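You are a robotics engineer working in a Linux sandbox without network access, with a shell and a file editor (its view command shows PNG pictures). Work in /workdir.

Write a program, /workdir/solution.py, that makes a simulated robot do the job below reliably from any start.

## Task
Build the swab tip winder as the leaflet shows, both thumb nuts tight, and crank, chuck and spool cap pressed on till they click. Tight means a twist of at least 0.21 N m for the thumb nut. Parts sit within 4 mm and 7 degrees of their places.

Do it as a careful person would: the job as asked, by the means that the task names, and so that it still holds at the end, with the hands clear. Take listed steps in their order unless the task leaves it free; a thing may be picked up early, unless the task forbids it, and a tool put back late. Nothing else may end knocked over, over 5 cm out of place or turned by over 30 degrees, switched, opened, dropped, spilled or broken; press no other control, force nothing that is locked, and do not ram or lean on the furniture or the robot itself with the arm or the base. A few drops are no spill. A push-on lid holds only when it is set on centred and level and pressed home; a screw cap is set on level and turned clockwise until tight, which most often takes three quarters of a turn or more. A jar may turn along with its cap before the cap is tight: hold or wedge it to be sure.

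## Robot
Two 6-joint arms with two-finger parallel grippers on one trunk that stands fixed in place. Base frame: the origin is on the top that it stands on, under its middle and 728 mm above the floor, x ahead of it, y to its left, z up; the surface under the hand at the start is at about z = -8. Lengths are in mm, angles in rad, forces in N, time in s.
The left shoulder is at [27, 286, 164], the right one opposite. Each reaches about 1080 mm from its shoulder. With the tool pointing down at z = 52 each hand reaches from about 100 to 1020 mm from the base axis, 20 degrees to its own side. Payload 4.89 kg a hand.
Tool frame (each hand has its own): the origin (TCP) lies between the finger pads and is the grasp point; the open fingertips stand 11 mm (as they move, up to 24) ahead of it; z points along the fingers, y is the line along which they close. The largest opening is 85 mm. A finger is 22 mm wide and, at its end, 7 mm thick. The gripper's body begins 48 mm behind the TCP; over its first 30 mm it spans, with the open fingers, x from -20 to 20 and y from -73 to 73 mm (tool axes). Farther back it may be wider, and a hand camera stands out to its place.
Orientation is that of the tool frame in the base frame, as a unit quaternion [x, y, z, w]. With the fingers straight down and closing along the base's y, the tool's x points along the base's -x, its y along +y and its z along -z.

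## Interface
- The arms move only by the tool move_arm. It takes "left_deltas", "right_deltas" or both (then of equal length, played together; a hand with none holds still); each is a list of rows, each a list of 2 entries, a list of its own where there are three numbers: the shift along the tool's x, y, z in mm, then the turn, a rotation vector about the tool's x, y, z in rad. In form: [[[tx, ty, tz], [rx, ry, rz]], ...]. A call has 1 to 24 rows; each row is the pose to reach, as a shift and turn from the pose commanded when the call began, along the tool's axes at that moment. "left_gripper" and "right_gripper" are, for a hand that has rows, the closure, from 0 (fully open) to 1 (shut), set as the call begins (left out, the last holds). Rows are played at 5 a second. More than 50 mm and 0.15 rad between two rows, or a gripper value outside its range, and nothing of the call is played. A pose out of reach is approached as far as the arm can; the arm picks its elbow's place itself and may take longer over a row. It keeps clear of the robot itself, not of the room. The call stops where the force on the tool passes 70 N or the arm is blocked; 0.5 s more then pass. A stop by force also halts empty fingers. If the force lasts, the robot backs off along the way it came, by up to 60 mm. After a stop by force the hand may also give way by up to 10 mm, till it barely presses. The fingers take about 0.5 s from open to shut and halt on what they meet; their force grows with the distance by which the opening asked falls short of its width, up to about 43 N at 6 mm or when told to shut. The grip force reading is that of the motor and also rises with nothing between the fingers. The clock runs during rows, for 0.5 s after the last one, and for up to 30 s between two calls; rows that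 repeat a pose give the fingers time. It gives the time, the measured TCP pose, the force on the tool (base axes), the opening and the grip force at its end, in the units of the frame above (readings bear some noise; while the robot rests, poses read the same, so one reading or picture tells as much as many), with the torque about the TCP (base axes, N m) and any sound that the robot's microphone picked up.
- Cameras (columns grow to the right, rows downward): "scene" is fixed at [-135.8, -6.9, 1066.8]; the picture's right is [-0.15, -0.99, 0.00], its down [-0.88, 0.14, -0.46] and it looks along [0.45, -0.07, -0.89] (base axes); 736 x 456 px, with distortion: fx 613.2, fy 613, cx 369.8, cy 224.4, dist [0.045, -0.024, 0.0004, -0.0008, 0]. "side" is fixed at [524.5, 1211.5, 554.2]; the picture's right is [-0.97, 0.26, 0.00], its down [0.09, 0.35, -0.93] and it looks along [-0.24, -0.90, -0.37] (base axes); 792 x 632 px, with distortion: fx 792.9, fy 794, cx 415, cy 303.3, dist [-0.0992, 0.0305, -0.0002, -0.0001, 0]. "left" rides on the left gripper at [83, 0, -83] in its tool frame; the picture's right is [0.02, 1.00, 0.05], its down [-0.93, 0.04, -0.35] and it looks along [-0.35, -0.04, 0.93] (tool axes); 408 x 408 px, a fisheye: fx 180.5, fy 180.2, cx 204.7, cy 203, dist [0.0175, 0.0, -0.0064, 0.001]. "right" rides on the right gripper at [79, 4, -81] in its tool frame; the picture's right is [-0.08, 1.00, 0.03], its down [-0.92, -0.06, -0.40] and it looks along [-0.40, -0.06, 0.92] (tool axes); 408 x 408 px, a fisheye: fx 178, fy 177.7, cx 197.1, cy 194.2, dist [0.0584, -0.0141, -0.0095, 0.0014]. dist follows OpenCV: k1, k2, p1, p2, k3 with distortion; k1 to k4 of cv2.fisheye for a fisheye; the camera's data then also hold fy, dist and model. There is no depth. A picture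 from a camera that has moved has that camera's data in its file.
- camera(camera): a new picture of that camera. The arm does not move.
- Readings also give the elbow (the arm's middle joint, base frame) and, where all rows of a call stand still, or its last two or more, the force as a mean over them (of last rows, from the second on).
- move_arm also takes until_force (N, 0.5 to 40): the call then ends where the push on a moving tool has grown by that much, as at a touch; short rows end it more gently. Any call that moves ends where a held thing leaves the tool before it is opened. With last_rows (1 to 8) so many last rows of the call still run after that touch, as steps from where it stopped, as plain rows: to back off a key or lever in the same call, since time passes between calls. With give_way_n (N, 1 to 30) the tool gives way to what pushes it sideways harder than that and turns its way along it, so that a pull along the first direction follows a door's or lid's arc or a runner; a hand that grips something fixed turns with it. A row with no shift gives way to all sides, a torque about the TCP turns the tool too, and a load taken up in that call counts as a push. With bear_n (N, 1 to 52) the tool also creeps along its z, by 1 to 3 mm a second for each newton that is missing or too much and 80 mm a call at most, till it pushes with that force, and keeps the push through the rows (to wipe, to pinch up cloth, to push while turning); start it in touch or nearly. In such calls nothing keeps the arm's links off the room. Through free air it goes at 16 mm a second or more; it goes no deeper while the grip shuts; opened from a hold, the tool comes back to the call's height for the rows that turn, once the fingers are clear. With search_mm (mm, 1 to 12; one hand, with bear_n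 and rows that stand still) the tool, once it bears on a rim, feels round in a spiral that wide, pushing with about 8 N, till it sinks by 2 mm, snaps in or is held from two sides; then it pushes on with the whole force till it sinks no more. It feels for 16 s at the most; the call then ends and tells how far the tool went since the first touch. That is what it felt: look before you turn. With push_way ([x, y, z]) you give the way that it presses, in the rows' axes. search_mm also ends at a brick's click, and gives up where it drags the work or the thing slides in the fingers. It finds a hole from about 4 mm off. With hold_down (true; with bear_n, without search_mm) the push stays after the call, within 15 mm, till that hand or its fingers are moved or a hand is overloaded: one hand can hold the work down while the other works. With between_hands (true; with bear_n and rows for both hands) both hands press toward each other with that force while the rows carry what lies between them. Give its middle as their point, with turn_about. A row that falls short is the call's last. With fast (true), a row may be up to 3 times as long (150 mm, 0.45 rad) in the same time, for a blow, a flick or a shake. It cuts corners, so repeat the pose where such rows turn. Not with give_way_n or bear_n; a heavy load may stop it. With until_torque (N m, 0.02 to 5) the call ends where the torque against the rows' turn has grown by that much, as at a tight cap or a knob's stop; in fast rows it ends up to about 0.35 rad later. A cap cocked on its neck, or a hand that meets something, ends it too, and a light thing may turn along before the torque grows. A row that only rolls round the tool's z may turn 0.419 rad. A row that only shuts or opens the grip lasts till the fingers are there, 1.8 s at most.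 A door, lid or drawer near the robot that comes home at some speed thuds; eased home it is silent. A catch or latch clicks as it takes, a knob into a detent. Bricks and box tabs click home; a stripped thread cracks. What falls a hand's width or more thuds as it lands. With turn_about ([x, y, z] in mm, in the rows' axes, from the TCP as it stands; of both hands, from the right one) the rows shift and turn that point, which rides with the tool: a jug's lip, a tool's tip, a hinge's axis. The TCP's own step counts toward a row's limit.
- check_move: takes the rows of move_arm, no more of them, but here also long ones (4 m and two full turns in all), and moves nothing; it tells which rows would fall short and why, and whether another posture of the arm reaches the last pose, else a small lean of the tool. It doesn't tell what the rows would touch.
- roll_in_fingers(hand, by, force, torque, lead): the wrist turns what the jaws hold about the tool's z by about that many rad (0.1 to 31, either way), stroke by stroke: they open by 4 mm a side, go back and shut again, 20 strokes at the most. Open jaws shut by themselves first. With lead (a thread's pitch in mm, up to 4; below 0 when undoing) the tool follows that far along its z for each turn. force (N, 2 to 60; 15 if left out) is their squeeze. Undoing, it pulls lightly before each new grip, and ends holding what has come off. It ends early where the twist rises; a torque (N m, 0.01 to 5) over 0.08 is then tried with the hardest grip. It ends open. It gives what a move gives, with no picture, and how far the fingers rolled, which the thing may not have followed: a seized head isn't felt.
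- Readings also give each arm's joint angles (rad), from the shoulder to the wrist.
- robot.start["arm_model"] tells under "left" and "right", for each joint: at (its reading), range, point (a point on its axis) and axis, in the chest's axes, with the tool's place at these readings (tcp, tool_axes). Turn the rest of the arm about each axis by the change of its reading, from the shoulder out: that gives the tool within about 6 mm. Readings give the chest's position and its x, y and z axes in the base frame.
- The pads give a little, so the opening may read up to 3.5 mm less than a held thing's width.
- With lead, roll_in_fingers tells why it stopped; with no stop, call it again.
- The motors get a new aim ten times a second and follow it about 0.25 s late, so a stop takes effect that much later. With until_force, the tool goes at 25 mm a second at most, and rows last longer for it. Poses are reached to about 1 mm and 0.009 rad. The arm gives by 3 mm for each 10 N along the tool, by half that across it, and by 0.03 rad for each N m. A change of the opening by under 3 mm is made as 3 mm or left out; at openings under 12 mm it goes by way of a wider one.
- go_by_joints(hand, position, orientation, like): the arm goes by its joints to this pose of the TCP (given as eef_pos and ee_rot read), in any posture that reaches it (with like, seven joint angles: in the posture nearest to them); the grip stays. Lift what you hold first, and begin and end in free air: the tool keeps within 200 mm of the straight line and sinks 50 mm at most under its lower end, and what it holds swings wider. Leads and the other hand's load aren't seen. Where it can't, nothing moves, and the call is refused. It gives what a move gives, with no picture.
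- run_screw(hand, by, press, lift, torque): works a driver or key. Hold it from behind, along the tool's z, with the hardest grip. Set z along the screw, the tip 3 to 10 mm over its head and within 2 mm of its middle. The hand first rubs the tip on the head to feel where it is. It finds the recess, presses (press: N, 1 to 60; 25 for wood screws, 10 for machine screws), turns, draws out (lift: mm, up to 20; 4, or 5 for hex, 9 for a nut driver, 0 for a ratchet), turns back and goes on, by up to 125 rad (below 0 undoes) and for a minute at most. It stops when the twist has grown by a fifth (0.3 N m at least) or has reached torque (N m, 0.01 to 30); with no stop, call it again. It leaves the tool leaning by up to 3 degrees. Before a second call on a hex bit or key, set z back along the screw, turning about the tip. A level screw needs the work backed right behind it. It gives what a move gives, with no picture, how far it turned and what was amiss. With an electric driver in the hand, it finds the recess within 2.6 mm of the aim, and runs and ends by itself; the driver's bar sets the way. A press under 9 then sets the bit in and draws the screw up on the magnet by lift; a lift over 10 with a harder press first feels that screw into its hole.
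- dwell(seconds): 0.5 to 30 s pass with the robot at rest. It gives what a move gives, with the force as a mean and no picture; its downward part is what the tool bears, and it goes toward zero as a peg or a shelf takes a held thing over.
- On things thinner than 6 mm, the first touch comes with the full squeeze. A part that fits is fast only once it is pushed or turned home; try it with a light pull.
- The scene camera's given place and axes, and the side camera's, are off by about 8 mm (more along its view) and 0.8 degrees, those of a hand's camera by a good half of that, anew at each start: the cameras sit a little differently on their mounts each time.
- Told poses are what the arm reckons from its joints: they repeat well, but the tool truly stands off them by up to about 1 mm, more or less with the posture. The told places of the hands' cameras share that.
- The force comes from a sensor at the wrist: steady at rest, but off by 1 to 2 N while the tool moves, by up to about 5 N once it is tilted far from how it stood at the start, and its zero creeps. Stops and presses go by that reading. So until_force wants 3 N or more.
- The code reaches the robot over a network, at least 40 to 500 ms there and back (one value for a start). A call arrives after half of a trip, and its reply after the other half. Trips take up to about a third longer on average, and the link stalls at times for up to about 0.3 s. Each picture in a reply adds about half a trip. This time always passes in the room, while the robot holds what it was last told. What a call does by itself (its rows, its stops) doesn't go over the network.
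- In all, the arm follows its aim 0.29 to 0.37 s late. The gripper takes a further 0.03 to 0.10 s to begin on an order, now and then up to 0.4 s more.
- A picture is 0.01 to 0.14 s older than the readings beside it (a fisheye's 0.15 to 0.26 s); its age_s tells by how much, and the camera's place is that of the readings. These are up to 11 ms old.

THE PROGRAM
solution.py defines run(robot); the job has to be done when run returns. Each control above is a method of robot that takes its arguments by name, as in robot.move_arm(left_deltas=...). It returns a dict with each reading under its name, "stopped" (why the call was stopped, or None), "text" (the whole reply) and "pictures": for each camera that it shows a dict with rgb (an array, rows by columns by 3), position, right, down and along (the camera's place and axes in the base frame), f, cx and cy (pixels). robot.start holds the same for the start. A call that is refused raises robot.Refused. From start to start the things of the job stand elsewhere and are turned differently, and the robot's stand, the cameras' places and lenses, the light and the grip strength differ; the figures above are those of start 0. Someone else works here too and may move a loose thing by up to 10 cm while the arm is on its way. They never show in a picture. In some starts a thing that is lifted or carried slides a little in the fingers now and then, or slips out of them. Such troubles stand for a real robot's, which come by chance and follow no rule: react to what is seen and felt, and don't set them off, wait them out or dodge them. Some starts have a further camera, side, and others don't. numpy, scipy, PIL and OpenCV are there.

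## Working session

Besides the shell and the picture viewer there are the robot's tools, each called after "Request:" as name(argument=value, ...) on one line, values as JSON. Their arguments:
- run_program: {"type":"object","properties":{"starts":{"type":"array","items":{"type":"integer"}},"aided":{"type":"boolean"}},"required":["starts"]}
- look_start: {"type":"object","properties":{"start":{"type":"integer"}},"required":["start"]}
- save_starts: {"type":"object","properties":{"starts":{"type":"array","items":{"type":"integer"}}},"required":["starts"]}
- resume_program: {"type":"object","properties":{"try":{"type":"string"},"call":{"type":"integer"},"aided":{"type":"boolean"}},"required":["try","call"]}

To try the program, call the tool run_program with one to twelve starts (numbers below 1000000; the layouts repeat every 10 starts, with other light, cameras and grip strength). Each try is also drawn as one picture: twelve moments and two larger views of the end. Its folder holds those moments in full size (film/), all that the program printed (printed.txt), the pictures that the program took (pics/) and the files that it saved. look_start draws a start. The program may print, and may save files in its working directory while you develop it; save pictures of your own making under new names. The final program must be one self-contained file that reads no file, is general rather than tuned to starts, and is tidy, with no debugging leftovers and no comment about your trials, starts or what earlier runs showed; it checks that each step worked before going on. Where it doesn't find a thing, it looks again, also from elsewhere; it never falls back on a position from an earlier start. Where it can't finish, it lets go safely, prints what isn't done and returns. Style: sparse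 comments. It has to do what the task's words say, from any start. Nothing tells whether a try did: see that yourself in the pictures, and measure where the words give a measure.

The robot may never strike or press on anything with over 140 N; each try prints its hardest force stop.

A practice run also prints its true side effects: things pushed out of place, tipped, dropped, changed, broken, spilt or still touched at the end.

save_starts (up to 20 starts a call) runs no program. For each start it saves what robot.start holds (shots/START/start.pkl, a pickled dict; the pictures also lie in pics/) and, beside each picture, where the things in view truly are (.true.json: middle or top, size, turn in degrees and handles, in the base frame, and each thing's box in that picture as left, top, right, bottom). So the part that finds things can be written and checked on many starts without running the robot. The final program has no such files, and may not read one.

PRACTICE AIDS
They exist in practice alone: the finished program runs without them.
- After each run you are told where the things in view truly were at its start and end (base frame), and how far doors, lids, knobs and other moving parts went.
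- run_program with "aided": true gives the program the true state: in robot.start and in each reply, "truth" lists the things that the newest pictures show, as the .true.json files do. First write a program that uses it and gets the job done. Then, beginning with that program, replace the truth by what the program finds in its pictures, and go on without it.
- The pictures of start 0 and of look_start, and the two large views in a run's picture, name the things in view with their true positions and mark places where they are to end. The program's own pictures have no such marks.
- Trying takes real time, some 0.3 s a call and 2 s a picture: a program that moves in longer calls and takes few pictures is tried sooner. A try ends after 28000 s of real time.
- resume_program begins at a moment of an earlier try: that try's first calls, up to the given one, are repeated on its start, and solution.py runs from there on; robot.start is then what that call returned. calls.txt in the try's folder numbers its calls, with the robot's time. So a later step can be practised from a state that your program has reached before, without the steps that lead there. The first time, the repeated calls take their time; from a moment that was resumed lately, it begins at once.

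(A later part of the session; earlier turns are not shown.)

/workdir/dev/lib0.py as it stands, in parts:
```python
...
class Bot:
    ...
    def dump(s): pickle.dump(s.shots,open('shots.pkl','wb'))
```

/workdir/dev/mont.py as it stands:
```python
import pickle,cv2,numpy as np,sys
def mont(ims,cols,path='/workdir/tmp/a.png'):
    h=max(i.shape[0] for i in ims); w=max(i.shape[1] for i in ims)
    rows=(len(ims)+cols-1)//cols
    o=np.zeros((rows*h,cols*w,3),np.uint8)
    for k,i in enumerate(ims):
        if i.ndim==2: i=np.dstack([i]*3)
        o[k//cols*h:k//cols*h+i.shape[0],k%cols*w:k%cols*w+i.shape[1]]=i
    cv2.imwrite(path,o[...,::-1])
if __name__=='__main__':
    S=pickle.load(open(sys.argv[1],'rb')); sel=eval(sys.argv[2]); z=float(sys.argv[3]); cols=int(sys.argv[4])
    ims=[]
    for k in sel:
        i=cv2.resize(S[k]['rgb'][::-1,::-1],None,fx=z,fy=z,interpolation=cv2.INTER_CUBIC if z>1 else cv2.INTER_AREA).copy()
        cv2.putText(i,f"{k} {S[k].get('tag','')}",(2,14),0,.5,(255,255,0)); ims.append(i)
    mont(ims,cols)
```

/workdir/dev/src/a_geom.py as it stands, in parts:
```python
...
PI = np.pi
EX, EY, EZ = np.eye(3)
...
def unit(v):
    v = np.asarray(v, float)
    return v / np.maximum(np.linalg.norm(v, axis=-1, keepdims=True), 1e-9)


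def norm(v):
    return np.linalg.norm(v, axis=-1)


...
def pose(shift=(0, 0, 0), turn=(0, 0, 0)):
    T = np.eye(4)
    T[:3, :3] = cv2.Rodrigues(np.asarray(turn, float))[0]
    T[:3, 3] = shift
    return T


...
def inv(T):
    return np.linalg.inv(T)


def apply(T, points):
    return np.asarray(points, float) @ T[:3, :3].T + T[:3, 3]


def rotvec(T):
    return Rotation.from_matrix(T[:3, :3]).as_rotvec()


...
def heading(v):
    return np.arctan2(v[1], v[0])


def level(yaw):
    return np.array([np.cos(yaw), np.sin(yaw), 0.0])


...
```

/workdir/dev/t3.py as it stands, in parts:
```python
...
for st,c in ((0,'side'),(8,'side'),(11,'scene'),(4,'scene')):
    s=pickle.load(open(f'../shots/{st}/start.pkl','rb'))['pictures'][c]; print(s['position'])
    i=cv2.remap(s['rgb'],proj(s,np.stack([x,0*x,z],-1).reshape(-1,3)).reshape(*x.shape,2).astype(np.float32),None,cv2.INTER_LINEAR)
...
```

```bash
cd /workdir/dev; cat > src/b_shape.py <<'E'

# ---------------------------------------------------------------- shapes

def ring(r, z, count):
    a = (np.arange(count) + 0.5) * 2 * PI / count
    radial = np.column_stack([np.cos(a), np.sin(a), 0 * a])
    return r * radial + z * EZ, radial


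class Lathe:
    """Solid of revolution; the profile lists (radius, height, colour up to the next point) from the bottom."""

    def __init__(self, profile, at=(0, 0)):
        self.at = np.array([*at, 0.0])
        self.r, self.z = np.array([p[:2] for p in profile], float).T
        self.colours = [p[2] for p in profile[:-1]]
        self.normals = unit(np.column_stack([np.diff(self.z), -np.diff(self.r)]))

    def contains(self, P, skin):
        P = P - self.at
        radius = np.interp(P[..., 2], self.z + 1e-6 * np.arange(len(self.z)), self.r, 0, 0)
        return np.hypot(P[..., 0], P[..., 1]) < radius - skin

    def creases(self):
        for k in range(1, len(self.r) - 1):
            points, radial = ring(self.r[k], self.z[k], int(14 + 2 * self.r[k]))
            faces = [n[0] * radial + n[1] * EZ for n in self.normals[k - 1:k + 1]]
            yield np.stack([points + self.at, np.cross(EZ, radial), *faces], 1)

    def outline(self, eye):
        eye = eye - self.at
        for k in np.flatnonzero(np.diff(self.z) > 2.5):
            (r0, r1), (z0, z1) = self.r[k:k + 2], self.z[k:k + 2]
            graze = (r0 + (r1 - r0) * (eye[2] - z0) / (z1 - z0)) / (np.hypot(eye[0], eye[1]) + 1e-6)
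            for sign in (-1, 1) if abs(graze) < 0.95 else ():
                radial = level(heading(eye) + sign * np.arccos(graze))
                along = (r1 - r0) * radial + (z1 - z0) * EZ
                points = self.at + r0 * radial + z0 * EZ + spread(int((z1 - z0) / 2))[:, None] * along
                yield np.stack([points, 0 * points + unit(along), 0 * points + radial], 1)

    def surface(self, pitch):
        for k, (n, colour) in enumerate(zip(self.normals, self.colours)):
            length = np.hypot(self.r[k + 1] - self.r[k], self.z[k + 1] - self.z[k])
            steps = spread(int(np.ceil(length / pitch)))
            for t in steps:
                r, z = (v[k] + t * (v[k + 1] - v[k]) for v in (self.r, self.z))
                points, radial = ring(r, z, int(np.ceil(2 * PI * r / pitch)) + 2)
                yield points + self.at, n[0] * radial + n[1] * EZ, 2 * PI * r * length / len(steps) / len(points), colour


class Box:
    """Cuboid with round holes (x, y, radius) in its top and bottom."""

    def __init__(self, low, high, colour, holes=()):
        self.mid, self.half = np.add(high, low) / 2, np.subtract(high, low) / 2
        self.colour, self.holes = colour, holes

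    def contains(self, P, skin):
        return np.all(np.abs(P - self.mid) < self.half - skin, axis=-1)

    def creases(self):
        for k, s, t in itertools.product(range(3), (-1, 1), (-1, 1)):
            along, a, b = np.roll(np.eye(3), -k, axis=0)
            steps = 2 * spread(int(2 + min(self.half[k] / 1.5, 30)))[:, None] - 1
            points = self.mid + self.half * (s * a + t * b + steps * along)
            yield np.stack(np.broadcast_arrays(points, along, s * a, t * b), 1)
        for (x, y, r), s in itertools.product(self.holes, (-1, 1)):
            points, radial = ring(r, self.mid[2] + s * self.half[2], int(14 + r))
            yield np.stack(np.broadcast_arrays(points + (x, y, 0), np.cross(EZ, radial), s * EZ, s * EZ), 1)

    def outline(self, eye):
        return ()

    def surface(self, pitch):
        for k, s in itertools.product(range(3), (-1, 1)):
            n, a, b = np.roll(np.eye(3), -k, axis=0)
            u, v = np.meshgrid(*(2 * spread(int(np.ceil(2 * self.half @ d / pitch))) - 1 for d in (a, b)))
            points = self.mid + self.half * (s * n + u.reshape(-1, 1) * a + v.reshape(-1, 1) * b)
            yield points, 0 * points + s * n, 4 * (self.half @ a) * (self.half @ b) / len(points), self.colour


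def spread(count):
    return (np.arange(count) + 0.5) / count


class Shape:
    def __init__(self, *solids, pitch=4.0):
        self.solids = solids
        self.creases = np.concatenate([c for s in solids for c in s.creases()])
        patches = [p for s in solids for p in s.surface(pitch)]
        self.points = np.concatenate([p[0] for p in patches])
        self.normals = np.concatenate([p[1] for p in patches])
        self.areas = np.concatenate([[p[2]] * len(p[0]) for p in patches])
        self.colours = np.concatenate([[p[3]] * len(p[0]) for p in patches])
        self.hull = np.concatenate([self.points, self.creases[:, 0]])
        self.middle = (self.hull.min(0) + self.hull.max(0)) / 2

    def hidden(self, points, eye):
        rays = points[:, None] + unit(eye - points)[:, None] * np.geomspace(0.8, 70, 28)[:, None]
        return np.any([s.contains(rays, 0.25).any(1) for s in self.solids], axis=0)

    def edges(self, eye):
        """Points and tangents of the edges seen from the eye, and how much each can be trusted."""
        facing = np.einsum("nkj,nj->nk", self.creases[:, 2:], unit(eye - self.creases[:, 0]))
        flat = np.einsum("nj,nj->n", self.creases[:, 2], self.creases[:, 3])
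        border = (facing.min(1) < 0) & (facing.max(1) > 0)
        inner = (facing.min(1) > 0.3) * np.select([flat > 0.99, flat < 0.3], [1.0, 0.3])
        lines = [o for s in self.solids for o in s.outline(eye)]
        edges = np.concatenate([self.creases[:, :3]] + lines)
        trust = np.concatenate([border + inner, np.ones(len(edges) - len(border))])
        edges, trust = edges[trust > 0], trust[trust > 0]
        seen = ~self.hidden(edges[:, 0], eye)
        return edges[seen, 0], edges[seen, 1], trust[seen]

E
cat > meas.py <<'E'
exec(open('/workdir/dev/src/a_geom.py').read()); exec(open('/workdir/dev/src/b_shape.py').read())
import pickle
from mont import mont
class V:
    def __init__(s,p):
        s.p=p; s.told=np.eye(4); s.told[:3]=np.column_stack([p['right'],p['down'],p['along'],p['position']]); s.fix=np.eye(4)
        s.img=cv2.GaussianBlur(p['rgb'].astype(np.float32),(0,0),.6)
    def project(s,P,fix=None):
        p=s.p; P=apply(inv(s.told@(s.fix if fix is None else fix)),P); x,y,z=np.moveaxis(P,-1,0); k=p['dist']
        r=np.hypot(x,y)+1e-9; t=np.arctan2(r,z); td=t*(1+k[0]*t**2+k[1]*t**4+k[2]*t**6+k[3]*t**8)
        o=np.stack([p['f']*td*x/r+p['cx'],p['fy']*td*y/r+p['cy']],-1); o[t>1.5]=-99; return o
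    def eye(s): return (s.told@s.fix)[:3,3]
    def crop(s,c,half,n=400,pts=None):
        a=unit(c-s.eye()); r=unit(np.cross(a,EZ)); d=np.cross(a,r)
        u,v=np.meshgrid(np.linspace(-half,half,n),np.linspace(-half,half,n))
        i=cv2.remap(s.p['rgb'],s.project(c+u[...,None]*r+v[...,None]*d).astype(np.float32),None,cv2.INTER_CUBIC)
        i=(255*(i/255)**.7).astype(np.uint8)
        if pts is not None:
            q=pts-s.eye(); q=q/(q@a)[:,None]*norm(c-s.eye())
            for x,y in zip((q@r/half+1)/2*(n-1),(q@d/half+1)/2*(n-1)): cv2.circle(i,(int(x*16),int(y*16)),14,(0,255,0),-1,cv2.LINE_AA,4)
        return i
def find(v,P,Tn,reach):
    a=v.project(P); t=unit(v.project(P+.3*Tn)-a); n=np.stack([-t[:,1],t[:,0]],-1)
    k=np.arange(-reach-1,reach+1.01,.25)
    prof=cv2.remap(v.img,(a[:,None]+k[:,None]*n[:,None]).astype(np.float32),None,cv2.INTER_CUBIC)
    g=norm(prof[:,6:]-prof[:,:-6]); k=k[3:-3]
    pk=(g[:,1:-1]>=g[:,2:])&(g[:,1:-1]>g[:,:-2])
    sc=pk*g[:,1:-1]*np.exp(-.5*(k[1:-1]/reach)**2); j=sc.argmax(1)+1; i=np.arange(len(a))
    off=k[j]+.125*(g[i,j+1]-g[i,j-1])/np.maximum(2*g[i,j]-g[i,j+1]-g[i,j-1],1e-3)
    w=np.clip(sc.max(1)/30,0,1)*(norm(a-[v.p['cx'],v.p['cy']])<192)
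    return a+off[:,None]*n*(w>0)[:,None],n,w
def fitall(views,build,par,free,calib=False,reaches=(6,4,3,2,1.5,1.5,1.5),quiet=False):
    """build(par)->(Shape,T)"""
    for reach in reaches:
        S,T=build(par); alts=[]
        for f in free:
            p=dict(par); e=1e-4; p[f]+=e; alts.append(build(p))
        J=[];r=[];W=[]
        for v in views:
            eye=apply(inv(T),v.eye()); P,Tn,tr=S.edges(eye); Pw=apply(T,P)
            m,n,w=find(v,Pw,Tn@T[:3,:3].T,reach); a=v.project(Pw); cols=[]
            for S2,T2 in alts:
                P2=S2.edges(eye)[0]; d=cdist(P,P2); P2=np.where(d.min(1)[:,None]<.01,P2[d.argmin(1)],P)
                cols.append(((v.project(apply(T2,P2))-a)*n).sum(1)/1e-4)
            if calib:
                for e in np.eye(6)*1e-4: cols.append(((v.project(Pw,v.fix@pose(e[:3],e[3:]/100))-a)*n).sum(1)/1e-4)
            J.append(np.array(cols).T); r.append(((m-a)*n).sum(1)); W.append(w*tr)
        per=[round(float(np.sqrt((np.minimum(x*x,1)*w).sum()/w.sum())),2) for x,w in zip(r,W)]
        J,r,W=map(np.concatenate,(J,r,W)); x=np.zeros(J.shape[1])
        for it in range(8):
            w=W/(1+((r-J@x)/(reach/4))**2)**2
            H=J.T@(J*w[:,None])+.02*np.eye(len(x)); x=np.linalg.solve(H,J.T@(w*r))
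        for f,d in zip(free,x): par[f]+=d
        if calib:
            fix=views[0].fix@pose(x[-6:-3],x[-3:]/100)
            for v in views: v.fix=fix
    if not quiet:
        print('rms',per); sd=np.sqrt(np.diag(np.linalg.inv(H)))*.5
        print(' '.join(f'{f}={par[f]:.2f}({s:.2f})' for f,s in zip(free,sd)))
        if calib: print('fix',views[0].fix[:3,3].round(2),np.degrees(rotvec(views[0].fix)).round(2),sd[-6:].round(2))
    return build(par)
def show(views,S,T,half,n=400,c=None):
    return [v.crop(apply(T,S.middle if c is None else c),half,n,apply(T,S.edges(apply(inv(T),v.eye()))[0])) for v in views]
def place(p,s=1): return pose((p['x'],p['y'],p['z']),(0,0,p['yaw']/57.2958))@pose(turn=(p.get('rx',0)/57.2958,p.get('ry',0)/57.2958,0))@np.diag([s,s,s,1])
E
cat > m1.py <<'E'
from meas import *
S=pickle.load(open('../runs/004_start2/shots.pkl','rb'))
vs=[V(s) for s in S[:10]]
def pin(r,h,at,c=1): return Lathe([(0,0,'s'),(r,0,'s'),(r,h-c,'s'),(r-c,h,'s'),(0,h)],at)
def build(p):
    return Shape(Box((-p['a'],-p['b'],-p['t']),(p['a'],p['b'],0),'g',[(p['rx_'],p['ry_'],p['hr']),(p['bx'],p['by'],p['hr']),(p['px'],p['py'],p['pr']),(p['cx'],p['cy'],p['cr'])]),
      pin(p['sr'],p['sh'],(p['s1x'],p['s1y'])),pin(p['sr'],p['sh'],(p['s2x'],p['s2y'])),pin(p['ir'],p['ih'],(p['ix'],p['iy'])),
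      Lathe([(0,0,'s'),(p['nr'],0,'s'),(p['nr'],p['nh'],'s'),(p['tr'],p['nh'],'s'),(p['tr'],p['th'],'s'),(0,p['th'])],(p['nx'],p['ny'])),pitch=30),place(p)
par=dict(x=260,y=-50,z=19,yaw=-76,a=111.5,b=60.5,t=17,rx_=-41.5,ry_=-23,bx=37.5,by=-23,hr=4.5,px=24,py=34,pr=4.5,cx=79.5,cy=32,cr=17.3,sr=3.9,sh=42,s1x=-87,s1y=-23,s2x=83,s2y=-23,ir=3.9,ih=20,ix=5,iy=-23,nr=3.9,nh=42,tr=2.6,th=53,nx=-45,ny=34)
fitall(vs,build,par,['x','y','z','yaw'],True,(6,5,4))
Sh,T=fitall(vs,build,par,list(par),True)
mont(show(vs[:1]+vs[3:8],Sh,T,130,660),3)
pickle.dump(vs[0].fix,open('fix2r.pkl','wb'))
E
time python3 m1.py
```

```text
rms [0.65, 0.61, 0.66, 0.65, 0.74, 0.6, 0.68, 0.62, 0.77, 0.75]
x=259.97(0.03) y=-49.91(0.03) z=21.76(0.06) yaw=-75.78(0.02)
fix [-0.58  0.55 -2.42] [-0.1   0.39 -0.11] [0.05 0.09 0.05 0.04 0.03 0.03]
rms [0.39, 0.4, 0.36, 0.36, 0.39, 0.4, 0.43, 0.43, 0.4, 0.42]
x=260.28(0.04) y=-50.48(0.04) z=22.03(0.07) yaw=-75.83(0.03) a=111.36(0.05) b=60.37(0.04) t=18.14(0.53) rx_=-42.15(0.07) ry_=-23.25(0.07) bx=37.07(0.07) by=-23.21(0.07) hr=4.89(0.03) px=23.06(0.07) py=33.61(0.07) pr=4.81(0.04) cx=78.87(0.07) cy=31.63(0.07) cr=17.31(0.04) sr=3.48(0.02) sh=43.02(0.10) s1x=-88.41(0.09) s1y=-23.19(0.06) s2x=79.16(0.06) s2y=-22.82(0.07) ir=4.61(0.03) ih=19.63(0.18) ix=4.28(0.06) iy=-23.31(0.06) nr=4.37(0.03) nh=40.84(0.10) tr=2.70(0.05) th=49.59(0.09) nx=-46.61(0.06) ny=33.54(0.06)
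fix [ 0.56  0.78 -2.53] [-0.06  0.07 -0.28] [0.06 0.1  0.05 0.04 0.03 0.03]
real	0m8.964s
user	0m9.514s
sys	0m0.232s
```

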